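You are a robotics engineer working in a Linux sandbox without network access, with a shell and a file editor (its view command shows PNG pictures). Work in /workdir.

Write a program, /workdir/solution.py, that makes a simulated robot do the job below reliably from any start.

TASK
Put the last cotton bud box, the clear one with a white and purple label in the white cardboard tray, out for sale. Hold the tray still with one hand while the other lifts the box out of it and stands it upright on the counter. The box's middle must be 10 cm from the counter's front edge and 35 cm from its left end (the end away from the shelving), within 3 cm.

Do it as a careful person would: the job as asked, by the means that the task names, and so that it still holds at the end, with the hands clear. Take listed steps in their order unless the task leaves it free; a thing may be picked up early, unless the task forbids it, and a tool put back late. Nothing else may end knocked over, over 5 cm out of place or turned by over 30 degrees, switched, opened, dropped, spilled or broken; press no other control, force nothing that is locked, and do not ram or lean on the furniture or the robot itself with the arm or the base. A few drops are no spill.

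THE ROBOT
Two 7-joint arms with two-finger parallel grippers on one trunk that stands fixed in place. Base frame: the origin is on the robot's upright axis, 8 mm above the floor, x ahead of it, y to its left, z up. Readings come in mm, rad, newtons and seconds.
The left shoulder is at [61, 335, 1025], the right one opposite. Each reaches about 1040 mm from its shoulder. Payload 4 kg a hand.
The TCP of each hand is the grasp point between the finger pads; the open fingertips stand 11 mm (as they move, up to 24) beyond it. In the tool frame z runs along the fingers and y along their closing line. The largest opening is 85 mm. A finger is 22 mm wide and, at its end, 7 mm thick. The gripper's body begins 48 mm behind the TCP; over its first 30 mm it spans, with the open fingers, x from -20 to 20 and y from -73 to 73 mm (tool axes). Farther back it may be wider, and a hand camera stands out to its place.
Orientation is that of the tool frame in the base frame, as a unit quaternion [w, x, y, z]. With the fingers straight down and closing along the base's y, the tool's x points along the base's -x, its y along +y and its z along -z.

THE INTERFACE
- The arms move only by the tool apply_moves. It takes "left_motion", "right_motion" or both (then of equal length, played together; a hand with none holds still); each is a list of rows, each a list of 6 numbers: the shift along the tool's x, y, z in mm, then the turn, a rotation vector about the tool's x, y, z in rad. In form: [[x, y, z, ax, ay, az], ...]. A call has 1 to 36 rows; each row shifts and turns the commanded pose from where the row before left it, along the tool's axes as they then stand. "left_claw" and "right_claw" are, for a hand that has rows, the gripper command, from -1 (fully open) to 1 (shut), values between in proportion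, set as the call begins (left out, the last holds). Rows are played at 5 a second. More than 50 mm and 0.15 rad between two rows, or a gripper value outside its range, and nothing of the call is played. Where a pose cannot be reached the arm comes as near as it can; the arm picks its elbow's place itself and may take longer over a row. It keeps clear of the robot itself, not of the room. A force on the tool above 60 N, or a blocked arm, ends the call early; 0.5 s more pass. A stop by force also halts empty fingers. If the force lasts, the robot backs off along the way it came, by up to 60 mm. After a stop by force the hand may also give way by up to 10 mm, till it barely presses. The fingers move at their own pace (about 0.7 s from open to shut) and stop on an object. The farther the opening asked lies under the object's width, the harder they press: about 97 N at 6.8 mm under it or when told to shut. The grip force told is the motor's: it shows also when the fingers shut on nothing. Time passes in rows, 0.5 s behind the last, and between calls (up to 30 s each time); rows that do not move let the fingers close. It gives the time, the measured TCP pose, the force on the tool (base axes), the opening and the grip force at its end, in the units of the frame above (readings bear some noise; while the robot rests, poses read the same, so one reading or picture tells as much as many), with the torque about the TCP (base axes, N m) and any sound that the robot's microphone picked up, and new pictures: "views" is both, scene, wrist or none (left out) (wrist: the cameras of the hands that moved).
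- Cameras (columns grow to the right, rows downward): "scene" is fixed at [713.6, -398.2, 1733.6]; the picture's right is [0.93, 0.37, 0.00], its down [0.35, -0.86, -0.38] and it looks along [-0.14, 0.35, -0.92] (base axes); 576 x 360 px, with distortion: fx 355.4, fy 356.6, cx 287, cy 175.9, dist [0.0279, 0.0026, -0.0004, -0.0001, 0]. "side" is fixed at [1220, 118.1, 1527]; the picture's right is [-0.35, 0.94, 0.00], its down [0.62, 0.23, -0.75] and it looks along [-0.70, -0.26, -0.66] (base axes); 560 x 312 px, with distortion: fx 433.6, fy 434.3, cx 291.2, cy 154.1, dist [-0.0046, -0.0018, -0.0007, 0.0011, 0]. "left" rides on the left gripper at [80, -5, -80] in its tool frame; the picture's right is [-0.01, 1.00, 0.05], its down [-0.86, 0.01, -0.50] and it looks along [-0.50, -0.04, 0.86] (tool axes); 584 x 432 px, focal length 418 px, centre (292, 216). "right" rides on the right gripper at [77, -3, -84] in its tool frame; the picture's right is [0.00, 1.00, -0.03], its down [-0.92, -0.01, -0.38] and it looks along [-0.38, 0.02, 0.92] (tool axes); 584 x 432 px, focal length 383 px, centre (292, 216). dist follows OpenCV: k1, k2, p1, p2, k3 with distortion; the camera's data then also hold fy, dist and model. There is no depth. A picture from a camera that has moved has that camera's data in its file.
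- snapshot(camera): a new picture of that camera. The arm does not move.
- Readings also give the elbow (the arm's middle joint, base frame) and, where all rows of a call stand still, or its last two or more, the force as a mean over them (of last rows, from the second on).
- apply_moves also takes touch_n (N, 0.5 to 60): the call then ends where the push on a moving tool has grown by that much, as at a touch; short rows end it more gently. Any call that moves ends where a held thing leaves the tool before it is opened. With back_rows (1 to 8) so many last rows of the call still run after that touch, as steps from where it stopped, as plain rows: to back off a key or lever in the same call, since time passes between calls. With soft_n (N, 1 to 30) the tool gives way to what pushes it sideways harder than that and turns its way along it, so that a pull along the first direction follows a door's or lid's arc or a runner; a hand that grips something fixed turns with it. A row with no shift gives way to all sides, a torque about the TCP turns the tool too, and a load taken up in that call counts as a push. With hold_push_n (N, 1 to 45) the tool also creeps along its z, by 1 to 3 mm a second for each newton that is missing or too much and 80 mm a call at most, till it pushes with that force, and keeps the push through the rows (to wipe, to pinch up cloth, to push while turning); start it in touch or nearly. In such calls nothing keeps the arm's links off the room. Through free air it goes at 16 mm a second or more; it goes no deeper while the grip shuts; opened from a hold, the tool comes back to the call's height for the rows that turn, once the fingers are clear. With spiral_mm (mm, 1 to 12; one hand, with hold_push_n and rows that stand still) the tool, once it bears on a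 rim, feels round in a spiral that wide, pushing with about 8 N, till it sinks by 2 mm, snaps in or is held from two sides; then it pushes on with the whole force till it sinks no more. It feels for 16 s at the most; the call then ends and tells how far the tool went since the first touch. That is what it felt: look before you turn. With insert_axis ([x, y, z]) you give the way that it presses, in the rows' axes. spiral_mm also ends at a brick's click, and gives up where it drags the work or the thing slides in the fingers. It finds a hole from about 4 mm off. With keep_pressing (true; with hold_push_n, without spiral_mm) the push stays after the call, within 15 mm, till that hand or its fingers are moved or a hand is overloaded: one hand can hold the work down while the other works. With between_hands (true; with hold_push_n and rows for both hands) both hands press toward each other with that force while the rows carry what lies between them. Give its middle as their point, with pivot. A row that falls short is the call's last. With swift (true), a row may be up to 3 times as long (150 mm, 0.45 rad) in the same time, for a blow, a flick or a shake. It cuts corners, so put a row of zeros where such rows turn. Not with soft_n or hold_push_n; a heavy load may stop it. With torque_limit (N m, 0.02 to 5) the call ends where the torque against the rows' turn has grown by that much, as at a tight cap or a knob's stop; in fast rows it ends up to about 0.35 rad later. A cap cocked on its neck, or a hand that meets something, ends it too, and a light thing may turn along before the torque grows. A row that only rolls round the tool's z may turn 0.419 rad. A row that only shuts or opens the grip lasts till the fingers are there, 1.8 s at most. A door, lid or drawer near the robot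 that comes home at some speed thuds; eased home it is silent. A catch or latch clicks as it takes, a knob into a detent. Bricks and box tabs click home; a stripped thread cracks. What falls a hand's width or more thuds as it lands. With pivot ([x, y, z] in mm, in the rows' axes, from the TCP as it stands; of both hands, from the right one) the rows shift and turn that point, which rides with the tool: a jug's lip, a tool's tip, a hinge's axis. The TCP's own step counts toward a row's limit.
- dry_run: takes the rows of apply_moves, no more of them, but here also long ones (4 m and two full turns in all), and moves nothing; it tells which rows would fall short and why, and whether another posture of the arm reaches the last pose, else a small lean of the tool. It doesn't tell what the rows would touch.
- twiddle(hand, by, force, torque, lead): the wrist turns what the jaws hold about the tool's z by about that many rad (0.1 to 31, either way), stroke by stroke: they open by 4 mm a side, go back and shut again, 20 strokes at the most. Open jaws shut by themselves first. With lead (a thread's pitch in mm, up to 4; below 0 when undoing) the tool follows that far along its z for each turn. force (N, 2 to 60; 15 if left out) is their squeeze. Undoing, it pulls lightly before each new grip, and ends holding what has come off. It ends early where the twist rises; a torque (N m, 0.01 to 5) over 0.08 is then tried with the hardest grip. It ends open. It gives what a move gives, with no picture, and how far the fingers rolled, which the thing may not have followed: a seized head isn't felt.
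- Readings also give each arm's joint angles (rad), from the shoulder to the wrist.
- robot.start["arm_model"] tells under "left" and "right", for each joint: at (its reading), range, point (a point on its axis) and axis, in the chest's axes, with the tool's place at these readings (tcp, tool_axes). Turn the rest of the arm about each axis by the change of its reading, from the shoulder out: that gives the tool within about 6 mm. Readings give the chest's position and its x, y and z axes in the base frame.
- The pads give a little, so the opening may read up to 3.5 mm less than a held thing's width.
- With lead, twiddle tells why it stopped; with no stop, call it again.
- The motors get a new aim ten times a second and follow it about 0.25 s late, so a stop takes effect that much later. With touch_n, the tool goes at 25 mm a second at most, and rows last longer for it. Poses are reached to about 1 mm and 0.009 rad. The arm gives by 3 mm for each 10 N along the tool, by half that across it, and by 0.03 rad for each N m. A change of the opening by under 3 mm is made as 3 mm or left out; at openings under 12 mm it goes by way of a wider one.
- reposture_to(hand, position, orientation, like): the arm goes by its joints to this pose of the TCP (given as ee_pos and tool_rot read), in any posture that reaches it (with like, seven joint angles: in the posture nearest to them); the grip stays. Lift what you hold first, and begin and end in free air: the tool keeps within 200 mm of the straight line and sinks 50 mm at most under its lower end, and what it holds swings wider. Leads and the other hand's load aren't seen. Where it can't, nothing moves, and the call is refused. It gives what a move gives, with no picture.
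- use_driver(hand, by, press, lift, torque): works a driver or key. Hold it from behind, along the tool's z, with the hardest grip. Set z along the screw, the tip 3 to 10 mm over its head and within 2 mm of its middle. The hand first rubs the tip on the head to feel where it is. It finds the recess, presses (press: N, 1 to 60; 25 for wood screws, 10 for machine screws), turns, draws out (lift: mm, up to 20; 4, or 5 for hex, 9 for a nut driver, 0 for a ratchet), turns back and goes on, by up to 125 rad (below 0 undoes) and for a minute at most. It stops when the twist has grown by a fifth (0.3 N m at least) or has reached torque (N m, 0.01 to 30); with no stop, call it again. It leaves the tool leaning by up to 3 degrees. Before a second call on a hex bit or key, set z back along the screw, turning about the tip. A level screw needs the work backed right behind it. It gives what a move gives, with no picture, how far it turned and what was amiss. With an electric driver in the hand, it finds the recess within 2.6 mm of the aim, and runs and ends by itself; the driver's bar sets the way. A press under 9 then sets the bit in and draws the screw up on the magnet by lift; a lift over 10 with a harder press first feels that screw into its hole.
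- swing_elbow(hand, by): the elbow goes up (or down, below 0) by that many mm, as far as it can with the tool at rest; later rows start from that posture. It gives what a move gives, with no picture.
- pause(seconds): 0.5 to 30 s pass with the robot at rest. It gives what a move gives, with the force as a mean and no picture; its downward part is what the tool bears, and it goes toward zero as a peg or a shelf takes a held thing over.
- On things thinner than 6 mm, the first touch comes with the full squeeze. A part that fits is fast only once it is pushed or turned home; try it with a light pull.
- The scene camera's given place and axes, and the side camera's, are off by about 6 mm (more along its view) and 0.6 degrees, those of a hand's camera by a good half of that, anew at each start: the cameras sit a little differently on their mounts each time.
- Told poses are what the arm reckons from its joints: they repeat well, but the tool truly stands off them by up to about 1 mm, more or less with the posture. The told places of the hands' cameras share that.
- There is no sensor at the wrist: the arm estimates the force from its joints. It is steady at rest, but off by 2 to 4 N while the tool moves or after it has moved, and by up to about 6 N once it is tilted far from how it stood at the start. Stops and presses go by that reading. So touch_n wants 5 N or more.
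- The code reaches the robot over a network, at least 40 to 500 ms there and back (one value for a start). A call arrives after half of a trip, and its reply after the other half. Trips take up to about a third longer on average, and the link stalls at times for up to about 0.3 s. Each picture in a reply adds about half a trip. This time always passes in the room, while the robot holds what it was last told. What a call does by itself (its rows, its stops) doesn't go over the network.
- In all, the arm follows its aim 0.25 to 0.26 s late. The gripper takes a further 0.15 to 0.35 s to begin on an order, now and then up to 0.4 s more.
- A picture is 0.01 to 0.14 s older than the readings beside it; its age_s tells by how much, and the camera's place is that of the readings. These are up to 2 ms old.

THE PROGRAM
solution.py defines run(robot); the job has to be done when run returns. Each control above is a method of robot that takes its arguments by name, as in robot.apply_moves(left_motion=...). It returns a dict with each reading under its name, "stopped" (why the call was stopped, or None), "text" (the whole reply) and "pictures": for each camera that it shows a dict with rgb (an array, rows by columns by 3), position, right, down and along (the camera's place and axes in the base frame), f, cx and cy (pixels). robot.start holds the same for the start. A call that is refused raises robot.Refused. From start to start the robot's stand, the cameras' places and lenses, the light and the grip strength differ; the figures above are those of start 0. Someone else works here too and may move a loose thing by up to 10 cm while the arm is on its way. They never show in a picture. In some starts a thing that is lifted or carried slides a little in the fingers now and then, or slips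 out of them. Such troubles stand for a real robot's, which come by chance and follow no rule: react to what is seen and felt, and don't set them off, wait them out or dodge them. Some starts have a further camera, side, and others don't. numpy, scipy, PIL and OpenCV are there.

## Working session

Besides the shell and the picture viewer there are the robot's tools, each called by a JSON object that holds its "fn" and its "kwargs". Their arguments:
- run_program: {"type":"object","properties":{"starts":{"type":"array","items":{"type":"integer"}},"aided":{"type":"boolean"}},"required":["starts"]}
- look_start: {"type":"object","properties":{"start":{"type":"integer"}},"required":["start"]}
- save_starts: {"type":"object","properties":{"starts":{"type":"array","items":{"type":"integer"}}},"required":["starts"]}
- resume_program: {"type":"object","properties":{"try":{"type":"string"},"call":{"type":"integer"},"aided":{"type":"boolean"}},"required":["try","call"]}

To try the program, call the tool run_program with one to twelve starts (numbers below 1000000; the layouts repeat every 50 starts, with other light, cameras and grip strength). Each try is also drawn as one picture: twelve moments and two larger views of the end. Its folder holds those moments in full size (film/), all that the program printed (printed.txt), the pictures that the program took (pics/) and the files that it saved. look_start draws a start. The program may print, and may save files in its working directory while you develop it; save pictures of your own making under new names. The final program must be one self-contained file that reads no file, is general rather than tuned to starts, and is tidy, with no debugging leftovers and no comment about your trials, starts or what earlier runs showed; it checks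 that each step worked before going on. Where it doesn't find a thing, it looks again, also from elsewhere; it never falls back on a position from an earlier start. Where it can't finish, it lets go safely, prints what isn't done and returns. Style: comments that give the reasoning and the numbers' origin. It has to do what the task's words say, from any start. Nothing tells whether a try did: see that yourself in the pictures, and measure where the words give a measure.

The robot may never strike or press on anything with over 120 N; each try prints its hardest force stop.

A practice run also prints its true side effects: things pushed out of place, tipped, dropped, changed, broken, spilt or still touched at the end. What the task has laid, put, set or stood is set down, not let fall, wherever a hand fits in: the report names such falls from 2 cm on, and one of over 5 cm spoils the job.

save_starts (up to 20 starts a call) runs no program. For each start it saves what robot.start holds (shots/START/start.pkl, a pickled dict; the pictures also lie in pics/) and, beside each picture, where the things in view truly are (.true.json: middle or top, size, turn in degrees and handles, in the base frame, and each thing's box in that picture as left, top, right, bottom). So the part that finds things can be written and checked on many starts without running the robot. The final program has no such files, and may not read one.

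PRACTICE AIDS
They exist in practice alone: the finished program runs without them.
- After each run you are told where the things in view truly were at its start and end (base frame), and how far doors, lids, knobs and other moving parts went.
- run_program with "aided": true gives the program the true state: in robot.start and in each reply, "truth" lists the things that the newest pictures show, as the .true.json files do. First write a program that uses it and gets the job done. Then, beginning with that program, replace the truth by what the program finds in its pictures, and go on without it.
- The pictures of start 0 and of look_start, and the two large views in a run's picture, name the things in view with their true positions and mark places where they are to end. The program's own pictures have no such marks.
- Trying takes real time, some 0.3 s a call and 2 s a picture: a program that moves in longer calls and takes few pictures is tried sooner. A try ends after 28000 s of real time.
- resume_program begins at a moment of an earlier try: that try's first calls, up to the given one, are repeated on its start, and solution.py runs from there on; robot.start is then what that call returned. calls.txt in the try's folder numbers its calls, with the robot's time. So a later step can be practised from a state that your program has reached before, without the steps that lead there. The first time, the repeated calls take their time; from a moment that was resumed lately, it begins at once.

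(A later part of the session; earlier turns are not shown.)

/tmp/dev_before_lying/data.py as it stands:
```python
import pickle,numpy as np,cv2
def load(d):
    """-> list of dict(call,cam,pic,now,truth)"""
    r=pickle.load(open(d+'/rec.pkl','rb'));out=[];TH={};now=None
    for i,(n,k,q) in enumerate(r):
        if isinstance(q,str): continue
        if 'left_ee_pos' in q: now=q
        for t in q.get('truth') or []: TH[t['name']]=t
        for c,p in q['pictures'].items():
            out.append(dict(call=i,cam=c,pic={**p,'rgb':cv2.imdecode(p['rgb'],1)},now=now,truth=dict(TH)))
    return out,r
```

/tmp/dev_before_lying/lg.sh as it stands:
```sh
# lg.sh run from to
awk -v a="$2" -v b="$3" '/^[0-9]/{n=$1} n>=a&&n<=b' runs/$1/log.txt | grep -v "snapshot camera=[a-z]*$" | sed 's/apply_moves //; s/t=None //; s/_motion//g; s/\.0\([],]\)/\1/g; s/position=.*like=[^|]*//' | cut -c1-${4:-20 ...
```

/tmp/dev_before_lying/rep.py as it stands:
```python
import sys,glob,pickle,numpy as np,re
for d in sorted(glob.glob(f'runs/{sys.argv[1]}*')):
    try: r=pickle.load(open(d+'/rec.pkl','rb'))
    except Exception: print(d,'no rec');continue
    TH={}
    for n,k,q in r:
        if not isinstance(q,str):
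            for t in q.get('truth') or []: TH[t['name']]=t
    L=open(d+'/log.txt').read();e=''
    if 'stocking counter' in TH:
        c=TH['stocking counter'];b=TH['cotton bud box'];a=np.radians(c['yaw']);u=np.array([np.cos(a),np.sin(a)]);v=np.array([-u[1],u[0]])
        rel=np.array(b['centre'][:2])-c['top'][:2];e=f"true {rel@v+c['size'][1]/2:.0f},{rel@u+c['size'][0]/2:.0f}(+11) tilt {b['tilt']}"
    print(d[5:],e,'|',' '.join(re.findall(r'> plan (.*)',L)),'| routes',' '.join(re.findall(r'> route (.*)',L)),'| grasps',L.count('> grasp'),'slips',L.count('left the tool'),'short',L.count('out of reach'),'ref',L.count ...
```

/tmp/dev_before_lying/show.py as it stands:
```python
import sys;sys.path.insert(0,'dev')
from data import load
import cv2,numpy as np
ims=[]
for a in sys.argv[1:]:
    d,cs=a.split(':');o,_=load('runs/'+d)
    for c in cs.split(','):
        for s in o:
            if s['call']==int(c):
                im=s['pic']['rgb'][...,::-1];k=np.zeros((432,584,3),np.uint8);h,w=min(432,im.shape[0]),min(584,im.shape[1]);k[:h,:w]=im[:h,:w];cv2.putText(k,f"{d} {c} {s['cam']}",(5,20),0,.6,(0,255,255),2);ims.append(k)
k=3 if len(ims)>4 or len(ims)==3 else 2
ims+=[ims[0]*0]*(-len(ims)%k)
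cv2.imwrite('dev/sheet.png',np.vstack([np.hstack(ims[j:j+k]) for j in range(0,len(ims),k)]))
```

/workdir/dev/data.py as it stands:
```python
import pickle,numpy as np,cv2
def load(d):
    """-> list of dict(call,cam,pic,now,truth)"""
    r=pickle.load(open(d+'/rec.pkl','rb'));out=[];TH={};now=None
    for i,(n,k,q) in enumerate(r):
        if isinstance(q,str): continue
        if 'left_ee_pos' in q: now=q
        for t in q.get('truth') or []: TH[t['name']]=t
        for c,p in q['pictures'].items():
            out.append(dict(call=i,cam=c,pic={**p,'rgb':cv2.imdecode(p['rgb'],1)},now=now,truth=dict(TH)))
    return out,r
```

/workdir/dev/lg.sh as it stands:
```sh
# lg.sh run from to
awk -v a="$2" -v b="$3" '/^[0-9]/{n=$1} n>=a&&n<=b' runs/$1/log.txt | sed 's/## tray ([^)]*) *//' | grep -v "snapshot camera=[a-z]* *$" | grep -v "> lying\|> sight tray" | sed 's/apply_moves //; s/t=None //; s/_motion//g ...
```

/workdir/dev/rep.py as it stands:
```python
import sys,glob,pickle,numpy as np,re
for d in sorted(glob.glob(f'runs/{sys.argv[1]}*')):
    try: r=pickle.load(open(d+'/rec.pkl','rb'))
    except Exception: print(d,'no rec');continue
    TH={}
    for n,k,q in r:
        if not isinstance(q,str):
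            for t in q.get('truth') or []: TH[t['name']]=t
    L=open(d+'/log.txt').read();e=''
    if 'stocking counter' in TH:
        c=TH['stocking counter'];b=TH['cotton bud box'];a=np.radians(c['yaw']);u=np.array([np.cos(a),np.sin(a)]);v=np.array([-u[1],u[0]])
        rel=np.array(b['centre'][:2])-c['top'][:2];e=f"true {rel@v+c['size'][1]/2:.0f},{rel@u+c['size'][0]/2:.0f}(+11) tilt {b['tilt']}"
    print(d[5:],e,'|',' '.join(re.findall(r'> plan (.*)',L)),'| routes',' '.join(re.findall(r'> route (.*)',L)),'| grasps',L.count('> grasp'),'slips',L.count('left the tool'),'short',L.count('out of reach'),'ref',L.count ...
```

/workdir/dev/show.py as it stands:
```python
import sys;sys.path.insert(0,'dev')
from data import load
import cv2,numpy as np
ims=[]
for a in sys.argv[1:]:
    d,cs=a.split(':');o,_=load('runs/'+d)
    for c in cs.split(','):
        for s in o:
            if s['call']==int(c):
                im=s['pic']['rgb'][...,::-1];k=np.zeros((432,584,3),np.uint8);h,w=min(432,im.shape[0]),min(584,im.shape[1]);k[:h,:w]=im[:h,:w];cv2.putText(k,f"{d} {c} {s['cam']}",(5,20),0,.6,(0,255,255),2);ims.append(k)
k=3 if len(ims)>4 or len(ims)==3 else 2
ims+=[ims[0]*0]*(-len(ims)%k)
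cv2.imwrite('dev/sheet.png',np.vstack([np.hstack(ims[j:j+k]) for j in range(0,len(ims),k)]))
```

{"fn": "run_program", "kwargs": {"starts": [74,77,78,79,80,81,83,87,90,93,96,99], "aided": true}}

```text
start 74: the program ran to its end; ended at 97 s after 48 calls; force stops 0; side effects: none; picture: runs/017_start74/film.png
truly, at the start (base frame, mm): display tray middle [731.0, -180.0, 830.0], turned -6.0 degrees; cotton bud box middle [731.0, -180.0, 855.0], turned -96.0 degrees; stocking counter top [989.0, -202.0, 812.0], turned -90.0 degrees
truly, at the end (base frame, mm): display tray middle [731.0, -180.0, 830.0], turned -6.0 degrees; cotton bud box middle [717.0, 147.0, 851.0], turned -94.0 degrees; stocking counter top [989.0, -202.0, 812.0], turned -90.0 degrees; labeller hundreds dial middle [979.0, 134.0, 860.0], turned to 30.0 degrees (shut 0.0, open 270.0); labeller tens dial middle [974.0, 94.0, 860.0], turned to 60.0 degrees (shut 0.0, open 270.0); labeller units dial middle [970.0, 53.0, 860.0], turned to 0.0 degrees (shut 0.0, open 270.0); labeller trigger middle [930.0, -17.0, 832.0], turned to -0.0 degrees (shut 0.0, open 15.0); price labeller middle [977.0, 33.0, 832.0], turned -96.0 degrees; counter scale middle [1003.0, 275.0, 822.0], turned -90.0 degrees
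truly, parts that move: labeller trigger turns from 0 (shut) to 15 (open) degrees: -0 at the start, -0 to -0 on the way, -0 at the end; labels drawer slides from 0 (shut) to 387 (open) mm: 0 at the start, 0 to 0 on the way, 0 at the end; labeller units dial turns from 0 (shut) to 270 (open) degrees: 0 at the start, 0 to 0 on the way, 0 at the end; labeller tens dial turns from 0 (shut) to 270 (open) degrees: 60 at the start, 60 to 60 on the way, 60 at the end; labeller hundreds dial turns from 0 (shut) to 270 (open) degrees: 30 at the start, 30 to 30 on the way, 30 at the end; testers drawer slides from 0 (shut) to 387 (open) mm: 0 at the start, 0 to 0 on the way, 0 at the end; counter cupboard door turns from 0 (shut) to 115 (open) degrees: 17.1 at the start, 17.1 to 17.1 on the way, 17.1 at the end; print button slides from 0 (shut) to 3 (open) mm: -0 at the start, -0 to -0 on the way, -0 at the end
The box stands 100 mm from the front edge and 352 mm from the left end.

start 77: the program ran to its end; ended at 95 s after 48 calls; force stops 0; side effects: none; picture: runs/017_start77/film.png
truly, at the start (base frame, mm): display tray middle [755.0, -83.0, 817.0], turned -4.0 degrees; cotton bud box middle [755.0, -83.0, 841.0], turned -94.0 degrees; stocking counter top [995.0, -82.0, 799.0], turned -84.0 degrees
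truly, at the end (base frame, mm): display tray middle [786.0, -38.0, 817.0], turned -4.0 degrees; cotton bud box middle [688.0, 232.0, 837.0], turned -77.0 degrees; stocking counter top [995.0, -82.0, 799.0], turned -84.0 degrees; counter scale tare button middle [877.0, 321.0, 817.0], slid to -0.0 (shut 0.0, open 2.0); labeller hundreds dial middle [915.0, 245.0, 846.0], turned to 30.0 degrees (shut 0.0, open 270.0); labeller tens dial middle [933.0, 209.0, 846.0], turned to 60.0 degrees (shut 0.0, open 270.0); labeller units dial middle [951.0, 173.0, 846.0], turned to 0.0 degrees (shut 0.0, open 270.0); price labeller middle [968.0, 160.0, 819.0], turned -63.0 degrees; face cream carton middle [850.0, 527.0, 854.0], turned -74.0 degrees; counter scale middle [957.0, 383.0, 807.0], turned -84.0 degrees; labeller trigger middle [956.0, 94.0, 819.0], turned to -0.0 degrees (shut 0.0, open 15.0); price label roll middle [1000.0, 207.0, 817.0], turned -63.0 degrees
truly, parts that move: counter scale tare button slides from 0 (shut) to 2 (open) mm: -0 at the start, -0 to -0 on the way, -0 at the end; labeller hundreds dial turns from 0 (shut) to 270 (open) degrees: 30 at the start, 30 to 30 on the way, 30 at the end; labeller trigger turns from 0 (shut) to 15 (open) degrees: -0 at the start, -0 to -0 on the way, -0 at the end; labels drawer slides from 0 (shut) to 383 (open) mm: 0 at the start, 0 to 0 on the way, 0 at the end; labeller units dial turns from 0 (shut) to 270 (open) degrees: 0 at the start, 0 to 0 on the way, 0 at the end; labeller tens dial turns from 0 (shut) to 270 (open) degrees: 60 at the start, 60 to 60 on the way, 60 at the end; counter cupboard door turns from 0 (shut) to 115 (open) degrees: 11.7 at the start, 11.7 to 11.7 on the way, 11.7 at the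 end; print button slides from 0 (shut) to 3 (open) mm: -0 at the start, -0 to -0 on the way, -0 at the end
The box stands 101 mm from the front edge and 349 mm from the left end.

start 78: the program ran to its end; ended at 121 s after 64 calls; force stops 0; side effects: none; picture: runs/017_start78/film.png
truly, at the start (base frame, mm): display tray middle [703.0, -209.0, 802.0], turned -19.0 degrees; cotton bud box middle [703.0, -209.0, 826.0], turned -109.0 degrees; stocking counter top [936.0, -243.0, 785.0], turned -93.0 degrees
truly, at the end (base frame, mm): display tray middle [704.0, -209.0, 802.0], turned -18.0 degrees; cotton bud box middle [692.0, 87.0, 822.0], turned -94.0 degrees; stocking counter top [936.0, -243.0, 785.0], turned -93.0 degrees; labeller hundreds dial middle [864.0, 53.0, 831.0], turned to 30.0 degrees (shut 0.0, open 270.0); counter scale tare button middle [878.0, 164.0, 803.0], slid to -0.0 (shut 0.0, open 2.0); labeller tens dial middle [891.0, 24.0, 831.0], turned to 60.0 degrees (shut 0.0, open 270.0); labeller units dial middle [917.0, -4.0, 831.0], turned to 0.0 degrees (shut 0.0, open 270.0); price labeller middle [937.0, -12.0, 804.0], turned -47.0 degrees; price label roll middle [954.0, 40.0, 802.0], turned -47.0 degrees; face cream carton middle [887.0, 372.0, 838.0], turned -83.0 degrees; counter scale middle [968.0, 217.0, 793.0], turned -93.0 degrees; labeller trigger middle [944.0, -78.0, 804.0], turned to -0.0 degrees (shut 0.0, open 15.0); labels drawer middle [769.0, -115.0, 645.0], slid to 0.0 (shut 0.0, open 372.0)
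truly, parts that move: counter scale tare button slides from 0 (shut) to 2 (open) mm: -0 at the start, -0 to -0 on the way, -0 at the end; labels drawer slides from 0 (shut) to 372 (open) mm: 0 at the start, 0 to 0 on the way, 0 at the end; labeller trigger turns from 0 (shut) to 15 (open) degrees: -0 at the start, -0 to -0 on the way, -0 at the end; labeller tens dial turns from 0 (shut) to 270 (open) degrees: 60 at the start, 60 to 60 on the way, 60 at the end; labeller units dial turns from 0 (shut) to 270 (open) degrees: 0 at the start, 0 to 0 on the way, 0 at the end; labeller hundreds dial turns from 0 (shut) to 270 (open) degrees: 30 at the start, 30 to 30 on the way, 30 at the end; print button slides from 0 (shut) to 3 (open) mm: -0 at the start, -0 to -0 on the way, -0 at the end; testers drawer slides from 0 (shut) to 372 (open) mm: 0 at the start, 0 to 0 on the way, 0 at the end
The box stands 98 mm from the front edge and 353 mm from the left end.

start 79: the program ran to its end; ended at 104 s after 55 calls; force stops 0; side effects: none; picture: runs/017_start79/film.png
truly, at the start (base frame, mm): display tray middle [704.0, -150.0, 815.0], turned -11.0 degrees; cotton bud box middle [704.0, -150.0, 839.0], turned -101.0 degrees; stocking counter top [947.0, -183.0, 797.0], turned -90.0 degrees
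truly, at the end (base frame, mm): display tray middle [705.0, -151.0, 815.0], turned -12.0 degrees; cotton bud box middle [681.0, 159.0, 835.0], turned -84.0 degrees; stocking counter top [947.0, -183.0, 797.0], turned -90.0 degrees; labeller hundreds dial middle [884.0, 152.0, 844.0], turned to 30.0 degrees (shut 0.0, open 270.0); counter scale tare button middle [880.0, 227.0, 817.0], slid to -0.0 (shut 0.0, open 2.0); labeller tens dial middle [902.0, 116.0, 844.0], turned to 60.0 degrees (shut 0.0, open 270.0); labeller units dial middle [920.0, 80.0, 844.0], turned to 0.0 degrees (shut 0.0, open 270.0); price labeller middle [937.0, 67.0, 817.0], turned -64.0 degrees; face cream carton middle [873.0, 441.0, 852.0], turned -80.0 degrees; labeller trigger middle [925.0, 1.0, 817.0], turned to -0.0 degrees (shut 0.0, open 15.0); price label roll middle [968.0, 113.0, 815.0], turned -64.0 degrees; counter scale middle [962.0, 285.0, 806.0], turned -90.0 degrees
truly, parts that move: counter scale tare button slides from 0 (shut) to 2 (open) mm: -0 at the start, -0 to -0 on the way, -0 at the end; labeller hundreds dial turns from 0 (shut) to 270 (open) degrees: 30 at the start, 30 to 30 on the way, 30 at the end; labeller trigger turns from 0 (shut) to 15 (open) degrees: -0 at the start, -0 to -0 on the way, -0 at the end; labeller units dial turns from 0 (shut) to 270 (open) degrees: 0 at the start, 0 to 0 on the way, 0 at the end; labels drawer slides from 0 (shut) to 381 (open) mm: 0 at the start, 0 to 0 on the way, 0 at the end; labeller tens dial turns from 0 (shut) to 270 (open) degrees: 60 at the start, 60 to 60 on the way, 60 at the end; counter cupboard door turns from 0 (shut) to 115 (open) degrees: 21.4 at the start, 21.4 to 21.4 on the way, 21.4 at the end
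The box stands 102 mm from the front edge and 350 mm from the left end.

start 80: the program ran to its end; ended at 106 s after 48 calls; force stops 0; side effects: none; picture: runs/017_start80/film.png
truly, at the start (base frame, mm): display tray middle [755.0, -36.0, 808.0], turned 12.0 degrees; cotton bud box middle [755.0, -36.0, 832.0], turned -78.0 degrees; stocking counter top [991.0, -43.0, 791.0], turned -83.0 degrees
truly, at the end (base frame, mm): display tray middle [757.0, -36.0, 808.0], turned 13.0 degrees; cotton bud box middle [697.0, 245.0, 828.0], turned -78.0 degrees; stocking counter top [991.0, -43.0, 791.0], turned -83.0 degrees; counter scale tare button middle [874.0, 349.0, 810.0], slid to -0.0 (shut 0.0, open 2.0); labeller tens dial middle [944.0, 241.0, 837.0], turned to 60.0 degrees (shut 0.0, open 270.0); labeller units dial middle [940.0, 202.0, 837.0], turned to 0.0 degrees (shut 0.0, open 270.0); labeller trigger middle [902.0, 134.0, 810.0], turned to -0.0 degrees (shut 0.0, open 15.0); labeller hundreds dial middle [948.0, 280.0, 837.0], turned to 30.0 degrees (shut 0.0, open 270.0); price labeller middle [947.0, 182.0, 810.0], turned -96.0 degrees; face cream carton middle [843.0, 556.0, 845.0], turned -73.0 degrees; counter scale middle [948.0, 416.0, 800.0], turned -83.0 degrees; price label roll middle [997.0, 204.0, 808.0], turned -96.0 degrees; labels drawer middle [805.0, 56.0, 651.0], slid to 0.0 (shut 0.0, open 372.0)
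truly, parts that move: counter scale tare button slides from 0 (shut) to 2 (open) mm: -0 at the start, -0 to -0 on the way, -0 at the end; labeller hundreds dial turns from 0 (shut) to 270 (open) degrees: 30 at the start, 30 to 30 on the way, 30 at the end; labeller tens dial turns from 0 (shut) to 270 (open) degrees: 60 at the start, 60 to 60 on the way, 60 at the end; labeller trigger turns from 0 (shut) to 15 (open) degrees: -0 at the start, -0 to -0 on the way, -0 at the end; labels drawer slides from 0 (shut) to 372 (open) mm: 0 at the start, 0 to 0 on the way, 0 at the end; labeller units dial turns from 0 (shut) to 270 (open) degrees: 0 at the start, 0 to 0 on the way, 0 at the end; print button slides from 0 (shut) to 3 (open) mm: -0 at the start, -0 to -0 on the way, -0 at the end; testers drawer slides from 0 (shut) to 372 (open) mm: 0 at the start, 0 to 0 on the way, 0 at the end
The box stands 100 mm from the front edge and 352 mm from the left end.

start 81: the program ran to its end; ended at 96 s after 48 calls; force stops 0; side effects: none; picture: runs/017_start81/film.png
truly, at the start (base frame, mm): display tray middle [789.0, -157.0, 810.0], turned 6.0 degrees; cotton bud box middle [789.0, -157.0, 835.0], turned -84.0 degrees; stocking counter top [1028.0, -196.0, 793.0], turned -90.0 degrees
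truly, at the end (base frame, mm): display tray middle [789.0, -157.0, 810.0], turned 6.0 degrees; cotton bud box middle [759.0, 141.0, 831.0], turned -82.0 degrees; stocking counter top [1028.0, -196.0, 793.0], turned -90.0 degrees; counter scale tare button middle [950.0, 214.0, 813.0], slid to -0.0 (shut 0.0, open 2.0); labeller trigger middle [946.0, 9.0, 813.0], turned to -0.0 degrees (shut 0.0, open 15.0); labeller units dial middle [1013.0, 52.0, 840.0], turned to 0.0 degrees (shut 0.0, open 270.0); labeller tens dial middle [1035.0, 85.0, 840.0], turned to 60.0 degrees (shut 0.0, open 270.0); price labeller middle [1010.0, 31.0, 813.0], turned -124.0 degrees; labeller hundreds dial middle [1058.0, 118.0, 840.0], turned to 30.0 degrees (shut 0.0, open 270.0); face cream carton middle [947.0, 429.0, 848.0], turned -80.0 degrees; counter scale middle [1038.0, 274.0, 802.0], turned -90.0 degrees; price label roll middle [1066.0, 26.0, 811.0], turned -124.0 degrees
truly, parts that move: counter scale tare button slides from 0 (shut) to 2 (open) mm: -0 at the start, -0 to -0 on the way, -0 at the end; labeller trigger turns from 0 (shut) to 15 (open) degrees: -0 at the start, -0 to -0 on the way, -0 at the end; labels drawer slides from 0 (shut) to 381 (open) mm: 0 at the start, 0 to 0 on the way, 0 at the end; labeller units dial turns from 0 (shut) to 270 (open) degrees: 0 at the start, 0 to 0 on the way, 0 at the end; labeller tens dial turns from 0 (shut) to 270 (open) degrees: 60 at the start, 60 to 60 on the way, 60 at the end; labeller hundreds dial turns from 0 (shut) to 270 (open) degrees: 30 at the start, 30 to 30 on the way, 30 at the end; testers drawer slides from 0 (shut) to 381 (open) mm: 59.3 at the start, 59.3 to 59.3 on the way, 59.3 at the end; print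 button slides from 0 (shut) to 3 (open) mm: -0 at the start, -0 to -0 on the way, -0 at the end
The box stands 100 mm from the front edge and 351 mm from the left end.

start 83: the program ran to its end; ended at 100 s after 47 calls; force stops 0; side effects: none; picture: runs/017_start83/film.png
truly, at the start (base frame, mm): display tray middle [688.0, -170.0, 821.0], turned -12.0 degrees; cotton bud box middle [688.0, -170.0, 845.0], turned -102.0 degrees; stocking counter top [935.0, -230.0, 803.0], turned -96.0 degrees
truly, at the end (base frame, mm): display tray middle [689.0, -170.0, 821.0], turned -12.0 degrees; cotton bud box middle [702.0, 137.0, 841.0], turned -89.0 degrees; stocking counter top [935.0, -230.0, 803.0], turned -96.0 degrees; counter scale tare button middle [908.0, 187.0, 822.0], slid to -0.0 (shut 0.0, open 2.0); labeller hundreds dial middle [941.0, 106.0, 850.0], turned to 30.0 degrees (shut 0.0, open 270.0); price labeller middle [961.0, 8.0, 823.0], turned -84.0 degrees; face cream carton middle [920.0, 399.0, 858.0], turned -86.0 degrees; sponge middle [772.0, -607.0, 819.0]; counter scale middle [994.0, 235.0, 812.0], turned -96.0 degrees
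truly, parts that move: counter scale tare button slides from 0 (shut) to 2 (open) mm: -0 at the start, -0 to -0 on the way, -0 at the end; labeller trigger turns from 0 (shut) to 15 (open) degrees: -0 at the start, -0 to -0 on the way, -0 at the end; labels drawer slides from 0 (shut) to 381 (open) mm: 0 at the start, 0 to 0 on the way, 0 at the end; labeller hundreds dial turns from 0 (shut) to 270 (open) degrees: 30 at the start, 30 to 30 on the way, 30 at the end; testers drawer slides from 0 (shut) to 381 (open) mm: 37.4 at the start, 37.4 to 37.4 on the way, 37.4 at the end
The box stands 100 mm from the front edge and 348 mm from the left end.

start 87: the program ran to its end; ended at 94 s after 47 calls; force stops 0; side effects: none; picture: runs/017_start87/film.png
truly, at the start (base frame, mm): display tray middle [771.0, -123.0, 809.0], turned 0.0 degrees; cotton bud box middle [771.0, -123.0, 834.0], turned -90.0 degrees; stocking counter top [1023.0, -126.0, 792.0], turned -86.0 degrees
truly, at the end (base frame, mm): display tray middle [771.0, -123.0, 809.0], turned 1.0 degrees; cotton bud box middle [732.0, 195.0, 830.0], turned -85.0 degrees; stocking counter top [1023.0, -126.0, 792.0], turned -86.0 degrees; counter scale tare button middle [915.0, 283.0, 811.0], slid to -0.0 (shut 0.0, open 2.0); labeller tens dial middle [990.0, 172.0, 839.0], turned to 60.0 degrees (shut 0.0, open 270.0); labeller hundreds dial middle [995.0, 212.0, 839.0], turned to 30.0 degrees (shut 0.0, open 270.0); labeller units dial middle [985.0, 132.0, 839.0], turned to 0.0 degrees (shut 0.0, open 270.0); labeller trigger middle [946.0, 63.0, 812.0], turned to -0.0 degrees (shut 0.0, open 15.0); price labeller middle [993.0, 112.0, 812.0], turned -97.0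 degrees; face cream carton middle [903.0, 492.0, 847.0], turned -76.0 degrees; counter scale middle [1003.0, 343.0, 801.0], turned -86.0 degrees; price label roll middle [1044.0, 133.0, 809.0], turned -97.0 degrees; labels drawer middle [781.0, -19.0, 649.0], slid to 56.5 (shut 0.0, open 381.0)
truly, parts that move: counter scale tare button slides from 0 (shut) to 2 (open) mm: -0 at the start, -0 to -0 on the way, -0 at the end; labeller trigger turns from 0 (shut) to 15 (open) degrees: -0 at the start, -0 to -0 on the way, -0 at the end; labels drawer slides from 0 (shut) to 381 (open) mm: 56.5 at the start, 56.5 to 56.5 on the way, 56.5 at the end; labeller units dial turns from 0 (shut) to 270 (open) degrees: 0 at the start, 0 to 0 on the way, 0 at the end; labeller tens dial turns from 0 (shut) to 270 (open) degrees: 60 at the start, 60 to 60 on the way, 60 at the end; labeller hundreds dial turns from 0 (shut) to 270 (open) degrees: 30 at the start, 30 to 30 on the way, 30 at the end; print button slides from 0 (shut) to 3 (open) mm: -0 at the start, -0 to -0 on the way, -0 at the end; counter cupboard door turns from 0 (shut) to 115 (open) degrees: 0 at the start, 0 to 0 on the way, 0 at the end
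The box stands 100 mm from the front edge and 349 mm from the left end.

start 90: the program ran to its end; ended at 118 s after 48 calls; force stops 0; side effects: none; picture: runs/017_start90/film.png
truly, at the start (base frame, mm): display tray middle [716.0, -148.0, 840.0], turned -18.0 degrees; cotton bud box middle [716.0, -148.0, 865.0], turned -108.0 degrees; stocking counter top [963.0, -195.0, 822.0], turned -92.0 degrees
truly, at the end (base frame, mm): display tray middle [718.0, -149.0, 840.0], turned -18.0 degrees; cotton bud box middle [702.0, 164.0, 861.0], turned -89.0 degrees; stocking counter top [963.0, -195.0, 822.0], turned -92.0 degrees; counter scale tare button middle [901.0, 234.0, 841.0], slid to -0.0 (shut 0.0, open 2.0); labeller hundreds dial middle [934.0, 153.0, 870.0], turned to 30.0 degrees (shut 0.0, open 270.0); labeller tens dial middle [941.0, 113.0, 870.0], turned to 60.0 degrees (shut 0.0, open 270.0); labeller units dial middle [948.0, 72.0, 870.0], turned to 0.0 degrees (shut 0.0, open 270.0); price labeller middle [961.0, 55.0, 842.0], turned -80.0 degrees; labeller trigger middle [930.0, -7.0, 842.0], turned to -0.0 degrees (shut 0.0, open 15.0); face cream carton middle [902.0, 446.0, 878.0], turned -82.0 degrees; sponge middle [831.0, -569.0, 839.0]; counter scale middle [989.0, 285.0, 831.0], turned -92.0 degrees; price label roll middle [1005.0, 91.0, 840.0], turned -80.0 degrees
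truly, parts that move: counter scale tare button slides from 0 (shut) to 2 (open) mm: -0 at the start, -0 to -0 on the way, -0 at the end; labeller hundreds dial turns from 0 (shut) to 270 (open) degrees: 30 at the start, 30 to 30 on the way, 30 at the end; labels drawer slides from 0 (shut) to 388 (open) mm: 28 at the start, 28 to 28 on the way, 28 at the end; labeller trigger turns from 0 (shut) to 15 (open) degrees: -0 at the start, -0 to -0 on the way, -0 at the end; labeller units dial turns from 0 (shut) to 270 (open) degrees: 0 at the start, 0 to 0 on the way, 0 at the end; labeller tens dial turns from 0 (shut) to 270 (open) degrees: 60 at the start, 60 to 60 on the way, 60 at the end; print button slides from 0 (shut) to 3 (open) mm: -0 at the start, -0 to -0 on the way, -0 at the end
The box stands 103 mm from the front edge and 352 mm from the left end.

start 93: the program ran to its end; ended at 149 s after 70 calls; force stops 0; side effects: none; picture: runs/017_start93/film.png
truly, at the start (base frame, mm): display tray middle [739.0, -148.0, 833.0], turned -10.0 degrees; cotton bud box middle [739.0, -148.0, 858.0], turned -100.0 degrees; stocking counter top [998.0, -146.0, 815.0], turned -86.0 degrees
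truly, at the end (base frame, mm): display tray middle [740.0, -148.0, 833.0], turned -10.0 degrees; cotton bud box middle [698.0, 182.0, 854.0], turned -87.0 degrees; stocking counter top [998.0, -146.0, 815.0], turned -86.0 degrees; counter scale tare button middle [895.0, 270.0, 834.0], slid to -0.0 (shut 0.0, open 2.0); labeller trigger middle [909.0, 51.0, 836.0], turned to -0.0 degrees (shut 0.0, open 15.0); labeller units dial middle [960.0, 113.0, 863.0], turned to 0.0 degrees (shut 0.0, open 270.0); labeller tens dial middle [971.0, 152.0, 863.0], turned to 60.0 degrees (shut 0.0, open 270.0); labeller hundreds dial middle [982.0, 191.0, 863.0], turned to 30.0 degrees (shut 0.0, open 270.0); price labeller middle [963.0, 92.0, 836.0], turned -106.0 degrees; face cream carton middle [868.0, 481.0, 871.0], turned -76.0 degrees; counter scale middle [971.0, 331.0, 824.0], turned -86.0 degrees; price label roll middle [1019.0, 105.0, 833.0], turned -106.0 degrees
truly, parts that move: counter scale tare button slides from 0 (shut) to 2 (open) mm: -0 at the start, -0 to -0 on the way, -0 at the end; labeller trigger turns from 0 (shut) to 15 (open) degrees: -0 at the start, -0 to -0 on the way, -0 at the end; labels drawer slides from 0 (shut) to 386 (open) mm: 0 at the start, 0 to 0 on the way, 0 at the end; labeller units dial turns from 0 (shut) to 270 (open) degrees: 0 at the start, 0 to 0 on the way, 0 at the end; labeller tens dial turns from 0 (shut) to 270 (open) degrees: 60 at the start, 60 to 60 on the way, 60 at the end; labeller hundreds dial turns from 0 (shut) to 270 (open) degrees: 30 at the start, 30 to 30 on the way, 30 at the end; testers drawer slides from 0 (shut) to 386 (open) mm: 62 at the start, 62 to 62 on the way, 62 at the end; counter cupboard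 door turns from 0 (shut) to 115 (open) degrees: 13.9 at the start, 13.9 to 13.9 on the way, 13.9 at the end
The box stands 100 mm from the front edge and 349 mm from the left end.

start 96: the program ran to its end; ended at 107 s after 54 calls; force stops 0; side effects: none; picture: runs/017_start96/film.png
truly, at the start (base frame, mm): display tray middle [713.0, -179.0, 812.0], turned -8.0 degrees; cotton bud box middle [713.0, -179.0, 837.0], turned -98.0 degrees; stocking counter top [945.0, -230.0, 795.0], turned -94.0 degrees
truly, at the end (base frame, mm): display tray middle [712.0, -179.0, 812.0], turned -8.0 degrees; cotton bud box middle [699.0, 130.0, 833.0], turned -92.0 degrees; stocking counter top [945.0, -230.0, 795.0], turned -94.0 degrees; labeller hundreds dial middle [890.0, 103.0, 842.0], turned to 30.0 degrees (shut 0.0, open 270.0); labeller tens dial middle [911.0, 69.0, 842.0], turned to 60.0 degrees (shut 0.0, open 270.0); labeller units dial middle [932.0, 35.0, 842.0], turned to 0.0 degrees (shut 0.0, open 270.0); price labeller middle [950.0, 23.0, 815.0], turned -58.0 degrees; price label roll middle [977.0, 72.0, 812.0], turned -58.0 degrees; labeller trigger middle [944.0, -44.0, 815.0], turned to -0.0 degrees (shut 0.0, open 15.0); sponge middle [774.0, -622.0, 811.0]; labels drawer middle [776.0, -95.0, 653.0], slid to 0.0 (shut 0.0, open 383.0)
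truly, parts that move: labeller hundreds dial turns from 0 (shut) to 270 (open) degrees: 30 at the start, 30 to 30 on the way, 30 at the end; labeller trigger turns from 0 (shut) to 15 (open) degrees: -0 at the start, -0 to -0 on the way, -0 at the end; labels drawer slides from 0 (shut) to 383 (open) mm: 0 at the start, 0 to 0 on the way, 0 at the end; labeller units dial turns from 0 (shut) to 270 (open) degrees: 0 at the start, 0 to 0 on the way, 0 at the end; labeller tens dial turns from 0 (shut) to 270 (open) degrees: 60 at the start, 60 to 60 on the way, 60 at the end; testers drawer slides from 0 (shut) to 383 (open) mm: 76.1 at the start, 76.1 to 76.1 on the way, 76.1 at the end; clear button slides from 0 (shut) to 3 (open) mm: -0 at the start, -0 to -0 on the way, -0 at the end; scanner power switch slides from 0 (shut) to 14 (open) mm: 14 at the start, 14 to 14 on the way, 14 at the end
The box stands 100 mm from the front edge and 350 mm from the left end.

start 99: the program ran to its end; ended at 116 s after 50 calls; force stops 0; side effects: none; picture: runs/017_start99/film.png
truly, at the start (base frame, mm): display tray middle [727.0, -168.0, 801.0], turned -12.0 degrees; cotton bud box middle [727.0, -168.0, 825.0], turned -102.0 degrees; stocking counter top [964.0, -190.0, 783.0], turned -91.0 degrees
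truly, at the end (base frame, mm): display tray middle [728.0, -168.0, 801.0], turned -12.0 degrees; cotton bud box middle [710.0, 139.0, 821.0], turned -122.0 degrees; stocking counter top [964.0, -190.0, 783.0], turned -91.0 degrees; counter scale tare button middle [900.0, 218.0, 803.0], slid to -0.0 (shut 0.0, open 2.0); labeller hundreds dial middle [929.0, 137.0, 830.0], turned to 30.0 degrees (shut 0.0, open 270.0); labeller tens dial middle [936.0, 98.0, 830.0], turned to 60.0 degrees (shut 0.0, open 270.0); labeller units dial middle [943.0, 59.0, 830.0], turned to 0.0 degrees (shut 0.0, open 270.0); price labeller middle [955.0, 42.0, 803.0], turned -80.0 degrees; labeller trigger middle [925.0, -17.0, 803.0], turned to -0.0 degrees (shut 0.0, open 15.0); face cream carton middle [901.0, 425.0, 837.0], turned -81.0 degrees; counter scale middle [985.0, 271.0, 793.0], turned -91.0 degrees; price label roll middle [997.0, 77.0, 801.0], turned -80.0 degrees; labels drawer middle [793.0, -65.0, 644.0], slid to 0.0 (shut 0.0, open 373.0)
truly, parts that move: counter scale tare button slides from 0 (shut) to 2 (open) mm: -0 at the start, -0 to -0 on the way, -0 at the end; labeller hundreds dial turns from 0 (shut) to 270 (open) degrees: 30 at the start, 30 to 30 on the way, 30 at the end; labeller trigger turns from 0 (shut) to 15 (open) degrees: -0 at the start, -0 to -0 on the way, -0 at the end; labels drawer slides from 0 (shut) to 373 (open) mm: 0 at the start, 0 to 0 on the way, 0 at the end; labeller units dial turns from 0 (shut) to 270 (open) degrees: 0 at the start, 0 to 0 on the way, 0 at the end; labeller tens dial turns from 0 (shut) to 270 (open) degrees: 60 at the start, 60 to 60 on the way, 60 at the end; print button slides from 0 (shut) to 3 (open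) mm: -0 at the start, -0 to -0 on the way, -0 at the end; testers drawer slides from 0 (shut) to 373 (open) mm: 45.1 at the start, 45.1 to 45.1 on the way, 45.1 at the end
The box stands 99 mm from the front edge and 353 mm from the left end.
```

```bash
cd /workdir && python3 dev/rep.py 017; echo; grep -n "## tray" runs/017_start77/log.txt | sed 's/F\[[^]]*\] //' | cut -c1-220; echo;  sh dev/lg.sh 017_start93 17 62 190; echo; sh dev/lg.sh 017_start78 26 56 170
```

```text
017_start74 true 100,340(+11) tilt 0 | left 55.3 12.0 0.0 | routes 4.2 | grasps 1 slips 0 short 0 ref 0 | 100  352 
017_start77 true 96,337(+11) tilt 0 | left 38.2 7.0 0.0 | routes 1.3 | grasps 1 slips 0 short 0 ref 0 | 101  349 
017_start78 true 96,344(+11) tilt 0 | left 80.5 18.0 0.0 | routes 6.3 | grasps 1 slips 0 short 0 ref 0 | 98  353 
017_start79 true 100,336(+11) tilt 0 | left 44.6 7.0 0.0 | routes 7.6 | grasps 2 slips 0 short 0 ref 0 | 102  350 
017_start80 true 101,341(+11) tilt 0 | left 23.9 0.0 0.0 | routes 4.3 | grasps 1 slips 0 short 0 ref 0 | 100  352 
017_start81 true 97,340(+11) tilt 0 | left 63.1 12.0 0.0 | routes 2.9 | grasps 1 slips 0 short 0 ref 0 | 100  351 
017_start83 true 96,338(+11) tilt 0 | left 32.1 3.0 0.0 | routes 2.1 | grasps 1 slips 0 short 0 ref 0 | 100  348 
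017_start87 true 98,337(+11) tilt 0 | left 53.9 12.0 0.0 | routes 1.3 | grasps 1 slips 0 short 0 ref 0 | 100  349 
017_start90 true 100,341(+11) tilt 0 | left 73.7 18.0 0.0 | routes 2.2 | grasps 1 slips 0 short 0 ref 0 | 103  352 
017_start93 true 95,339(+11) tilt 0 | left 56.1 12.0 0.0 | routes 3.3 0.0 | grasps 3 slips 0 short 0 ref 0 | 100  349 
017_start96 true 97,339(+11) tilt 0 | left 44.9 7.0 0.0 | routes 5.4 | grasps 2 slips 0 short 0 ref 0 | 100  350 
017_start99 true 98,338(+11) tilt 0 | right 71.8 0.0 0.0 | routes 38.6 | grasps 1 slips 0 short 0 ref 0 | 99  353 

1:0 t=0.0 start  ## tray ([755.0, -83.0, 817.0], -4.0, 0) ##  box ([755.0, -83.0, 841.0], -94.0, 0)
42:26 t=58.2 apply_moves right_motion=2 right_claw=0.96 | r [688.1, -140.3, 839.3] w2.9 g30.2 ## tray ([756.0, -83.0, 817.0], -4.0, 0) ##  box ([756.0, -83.0, 841.0], -94.0, 0)
46:28 t=61.6 apply_moves left_motion=11 touch_n=8 | l [755.5, -84.7, 876.1] w85.3 g0.0 ## tray ([755.0, -83.0, 817.0], -4.0, 0)
48:30 t=64.2 apply_moves left_motion=2 left_claw=0.15 | l [755.8, -85.3, 876.5] w43.2 g34.0 ## tray ([756.0, -83.0, 817.0], -4.0, 0) ##  box ([756.0, -84.0, 841.0], -88.0, 1)
50:32 t=65.9 apply_moves left_motion=5 | l [755.4, -85.2, 918.3] w43.2 g33.9 ## tray ([755.0, -83.0, 817.0], -4.0, 0) ##  box ([756.0, -84.0, 883.0], -88.0, 1)
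52:33 t=None snapshot camera=left ## tray ([756.0, -83.0, 817.0], -4.0, 0)
59:38 t=77.6 apply_moves left_motion=4 | l [682.8, 231.2, 933.9] w85.3 g0.0 ## tray ([755.0, -83.0, 817.0], -4.0, 0)
62:40 t=79.8 apply_moves right_motion=2 right_claw=0.34 | r [688.1, -140.3, 839.3] w28.1 g0.1 ## tray ([756.0, -83.0, 817.0], -4.0, 0)
64:42 t=83.2 apply_moves left_motion=2 | l [671.9, 233.0, 968.2] w85.3 g0.1 ## tray ([786.0, -38.0, 817.0], -4.0, 0)

   > plan left 56 12 0.0
18 right=2 right_claw=0.34 | r [648, -239, 977] w28 g0.1
19 right=5 | r [665, -199, 921] w28 g0.0
20 left=11 | l [739, -147, 948] w85 g0.1
   > sight box [ 739 -149  855] 77 80 0.0 2 41.5
23 right=13 touch_n=8 | r [666, -199, 855] w28 g0.0
   > sight box [ 739 -149  856 ] 77 81 0.0 2 40.4
26 right=2 right_claw=0.96 | r [666, -199, 856] w3.0 g15 
   > sight box [ 740  -148  859] 77 81 0.0 1 51.2
   > grasp left 51 12 52.0
28 left=10 touch_n=8 | l [739, -148, 900] w85 g0.1 
29 left=2 left_claw=0.05 | l [739, -148, 901] w52 g19 ##  box ([740, -148, 858], -99, 0)
30 left=2 left_claw=0.14 | l [739, -148, 901] w52 g20.0
31 left=6 | l [739, -148, 901] w52 g17 ##  box ([740, -147, 858], -78, 0)
32 left=2 left_claw=-1.0 | l [739, -148, 900] w85 g0.2 ##  box ([739, -147, 858], -77, 0)
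33 left=3 | l [735, -145, 948] w85 g0.0 ##  box ([740, -147, 858], -77, 0)
   > sight box [ 740 -148  859 ] 77 103 0.0 1 51.9
   > grasp left 11 0.0 45.0
35 left=14 touch_n=8 | l [740, -148, 895] w85 g0.1
36 left=2 left_claw=0.05 | l [740, -148, 895] w43 g5.2
37 left=2 left_claw=0.14 | l [740, -148, 895] w43 g19.5
39 left=5 | l [740, -148, 938] w43 g19 ##  box ([740, -146, 901], -77, 0)
   > route 3.3
   > in hand [ 740 -147  901] 0.0 97.75301
41 left=20 | l [698, 180, 904] w43 g19 ##  box ([699, 158, 854], -86, 0)
   > in hand [698 179 854] 3.9 78.28656
43 left=2 | l [699, 178, 915] w43 g18 ##  box ([699, 159, 863], -86, 4)
44 left=9 touch_n=6 | l [700, 178, 908] w43 g18 !! stopped in row 6 (left hand): TOUCH ##  box ([700, 158, 857], -86, 3)
45 left=2 left_claw=-1.0 | l [699, 178, 908] w84 g0.0 ##  box ([700, 159, 854], -87, 0)
46 left=3 | l [695, 179, 950] w84 g0.0
   > sight box [700 158 856 ] 77 93 0.0 1 58.6
48 left=1 | l [701, 159, 939] w84 g0.0
   > sight box [700 157 855] 77 93 0.0 1 55.2
   > grasp left 7.5 0.0 37.0
50 left=11 touch_n=8 | l [700, 156, 887] w84 g0.0 
51 left=2 left_claw=0.05 | l [699, 156, 887] w44 g19 ##  box ([699, 159, 854], -87, 0)
52 left=2 left_claw=0.14 | l [699, 156, 887] w44 g19.4
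54 left=2 | l [699, 156, 902] w44 g19 ##  box ([698, 159, 869], -87, 0)
   > route 0.0
55 snapshot camera=left ##  box ([699, 159, 869], -87, 0)
   > in hand [700 157 870] 0.0 98.000755
56 left=2 | l [698, 178, 902] w44 g18 ##  box ([697, 181, 869], -87, 0)
57 snapshot camera=left ##  box ([698, 182, 869], -87, 0)
   > in hand [700  180 870] 0.0 97.93866
58 left=12 touch_n=6 | l [699, 179, 887] w44 g18 !! stopped in row 12 (left hand): TOUCH ##  box ([698, 182, 854], -87, 0)
59 left=2 left_claw=-1.0 | l [698, 179, 886] w85 g0.1
60 left=4 | l [692, 181, 948] w85 g0.0
   > sight box [698 181  855] 77 93 0.0 1 55.6
62 right=2 right_claw=0.34 | r [666, -199, 856] w28 g0.1

26 right=6 | r [601, -313, 929] w85 g0.0
   > offset [-3.1  4.5 -0.8] 34.0
   > offset [ 4.6 -0.6 -0.8] 34.9
   > things [ 704 -208  806] [182 123  35] [ 702  -207  827] [103  39  76 ] [69 58  61 51 62 42]
   > end 443 445 443 69.8
29 left=6 | l [693, 88, 905] w85 g0.0
30 left=4 | l [694, 87, 825] w85 g0.1
31 left=18 touch_n=7 | l [693, 87, 799] w85 g0.0 !! stopped in row 15 (left hand): TOUCH 
32 left=4 | l [693, 89, 934] w85 g0.1
   > felt 784 789.1
   > end 443 445 443 70.3
   > corner [610  442 784] tray [ 705 -209  801] [186 125  35] box [ 705 -208  825] [106   43  73]
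   > plan left 80 18 0.0
34 right=2 right_claw=0.34 | r [601, -314, 930] w28 g0.0
35 right=4 | r [629, -245, 888] w28 g0.0
36 left=10 | l [704, -209, 913] w85 g0.1
   > sight box [ 702 -206  827] 73 71 0.0 2 41.3
39 right=13 touch_n=8 | r [626, -245, 823] w28 g0.1
   > sight box [ 702 -207  827] 73 71 0.0 2 38.3
42 right=2 right_claw=0.96 | r [626, -245, 824] w2.9 g15 ##  box ([704, -209, 826], -108, 0)
   > sight box [ 703 -209   824] 73 71 0.0 1 50.0
   > grasp left 69 18 52.0
44 left=11 touch_n=8 | l [703, -208, 862] w85 g0.0
45 left=2 left_claw=0.06 | l [704, -208, 863] w44 g17 ##  box ([705, -210, 826], -94, 0)
46 left=2 left_claw=0.16 | l [704, -208, 863] w44 g18 ##  box ([705, -211, 826], -94, 0)
48 left=5 | l [703, -208, 905] w44 g17 ##  box ([703, -211, 867], -94, 0)
   > route 6.3
   > in hand [ 702  -209  865] 0.0 94.95547
50 left=18 | l [692, 88, 877] w44 g17 ##  box ([692, 86, 839], -94, 0)
51 snapshot camera=left ##  box ([692, 86, 838], -94, 0)
   > in hand [691  87 837] 0.0 92.964
52 left=12 touch_n=6 | l [692, 88, 860] w44 g17 !! stopped in row 11 (left hand): TOUCH ##  box ([692, 87, 822], -94, 0)
53 left=2 left_claw=-1.0 | l [693, 89, 860] w85 g0.2
54 left=4 | l [687, 90, 912] w85 g0.1
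   > sight box [691  86  821] 73 86 0.0 1 51.5
56 right=2 right_claw=0.34 | r [626, -245, 824] w28 g0.0 
```

```bash
cd /workdir && sed -n 1,48p runs/017_start78/log.txt | grep "> \|snapshot" | cut -c1-170; python3 dev/show.py 017_start78:8,11,12
```

```text
4 t=None snapshot camera=left
   > end 449.0 451.0 451.0 68.9
5 t=None snapshot camera=scene
6 t=None snapshot camera=side
   > spot [ 707.8 -221.   777.5] [60.1 21.7 14.6 53.9  7.1  5.8]
8 t=None snapshot camera=right
   > first tray [ 703.8 -209.6  794. ] 69.2
11 t=None snapshot camera=left
12 t=None snapshot camera=right
   > offset [-2.4  4.7 -0.4] 33.8
   > offset [ 4.6  0.  -0.7] 34.2
   > things [ 710.9 -208.1  781.3] [199.6 136.6  35.1] [ 701.1 -207.6  827.7] [103.5  41.6  75.9] [67.9 57.1 58.5 57.5 52.2 40.7]
13 t=None snapshot camera=scene
14 t=None snapshot camera=side
   > spot [ 707.7 -221.3  776.5] [59.5 24.9 34.2 46.6  7.4  6.1]
16 t=None snapshot camera=right
   > first tray [ 707.2 -209.2  796.7] 69.0
19 t=None snapshot camera=left
20 t=None snapshot camera=right
   > offset [-2.7  4.4 -0.7] 33.9
   > offset [ 5.  -1.5 -0.4] 32.8
   > things [ 711.  -207.   780.7] [199.4 136.9  34.8] [ 700.5 -206.5  829.2] [103.3  41.1  76.1] [67.9 56.7 56.8 57.5 51.2 41.9]
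21 t=None snapshot camera=scene
22 t=None snapshot camera=side
   > spot [ 707.9 -221.1  776.9] [57.4 24.8 35.8 46.9  7.3  5.7]
24 t=None snapshot camera=right
   > first tray [ 707.4 -207.7  796.6] 70.1
27 t=None snapshot camera=left
28 t=None snapshot camera=right
   > offset [-3.1  4.5 -0.8] 34.0
   > offset [ 4.6 -0.6 -0.8] 34.9
   > things [ 704.1 -208.6  806.7] [182.6 123.7  35.1] [ 702.  -207.9  827.2] [103.7  39.4  76. ] [69.2 58.  61.4 51.7 62.3 42.5]
   > end 443.3 445.3 443.3 69.8
```

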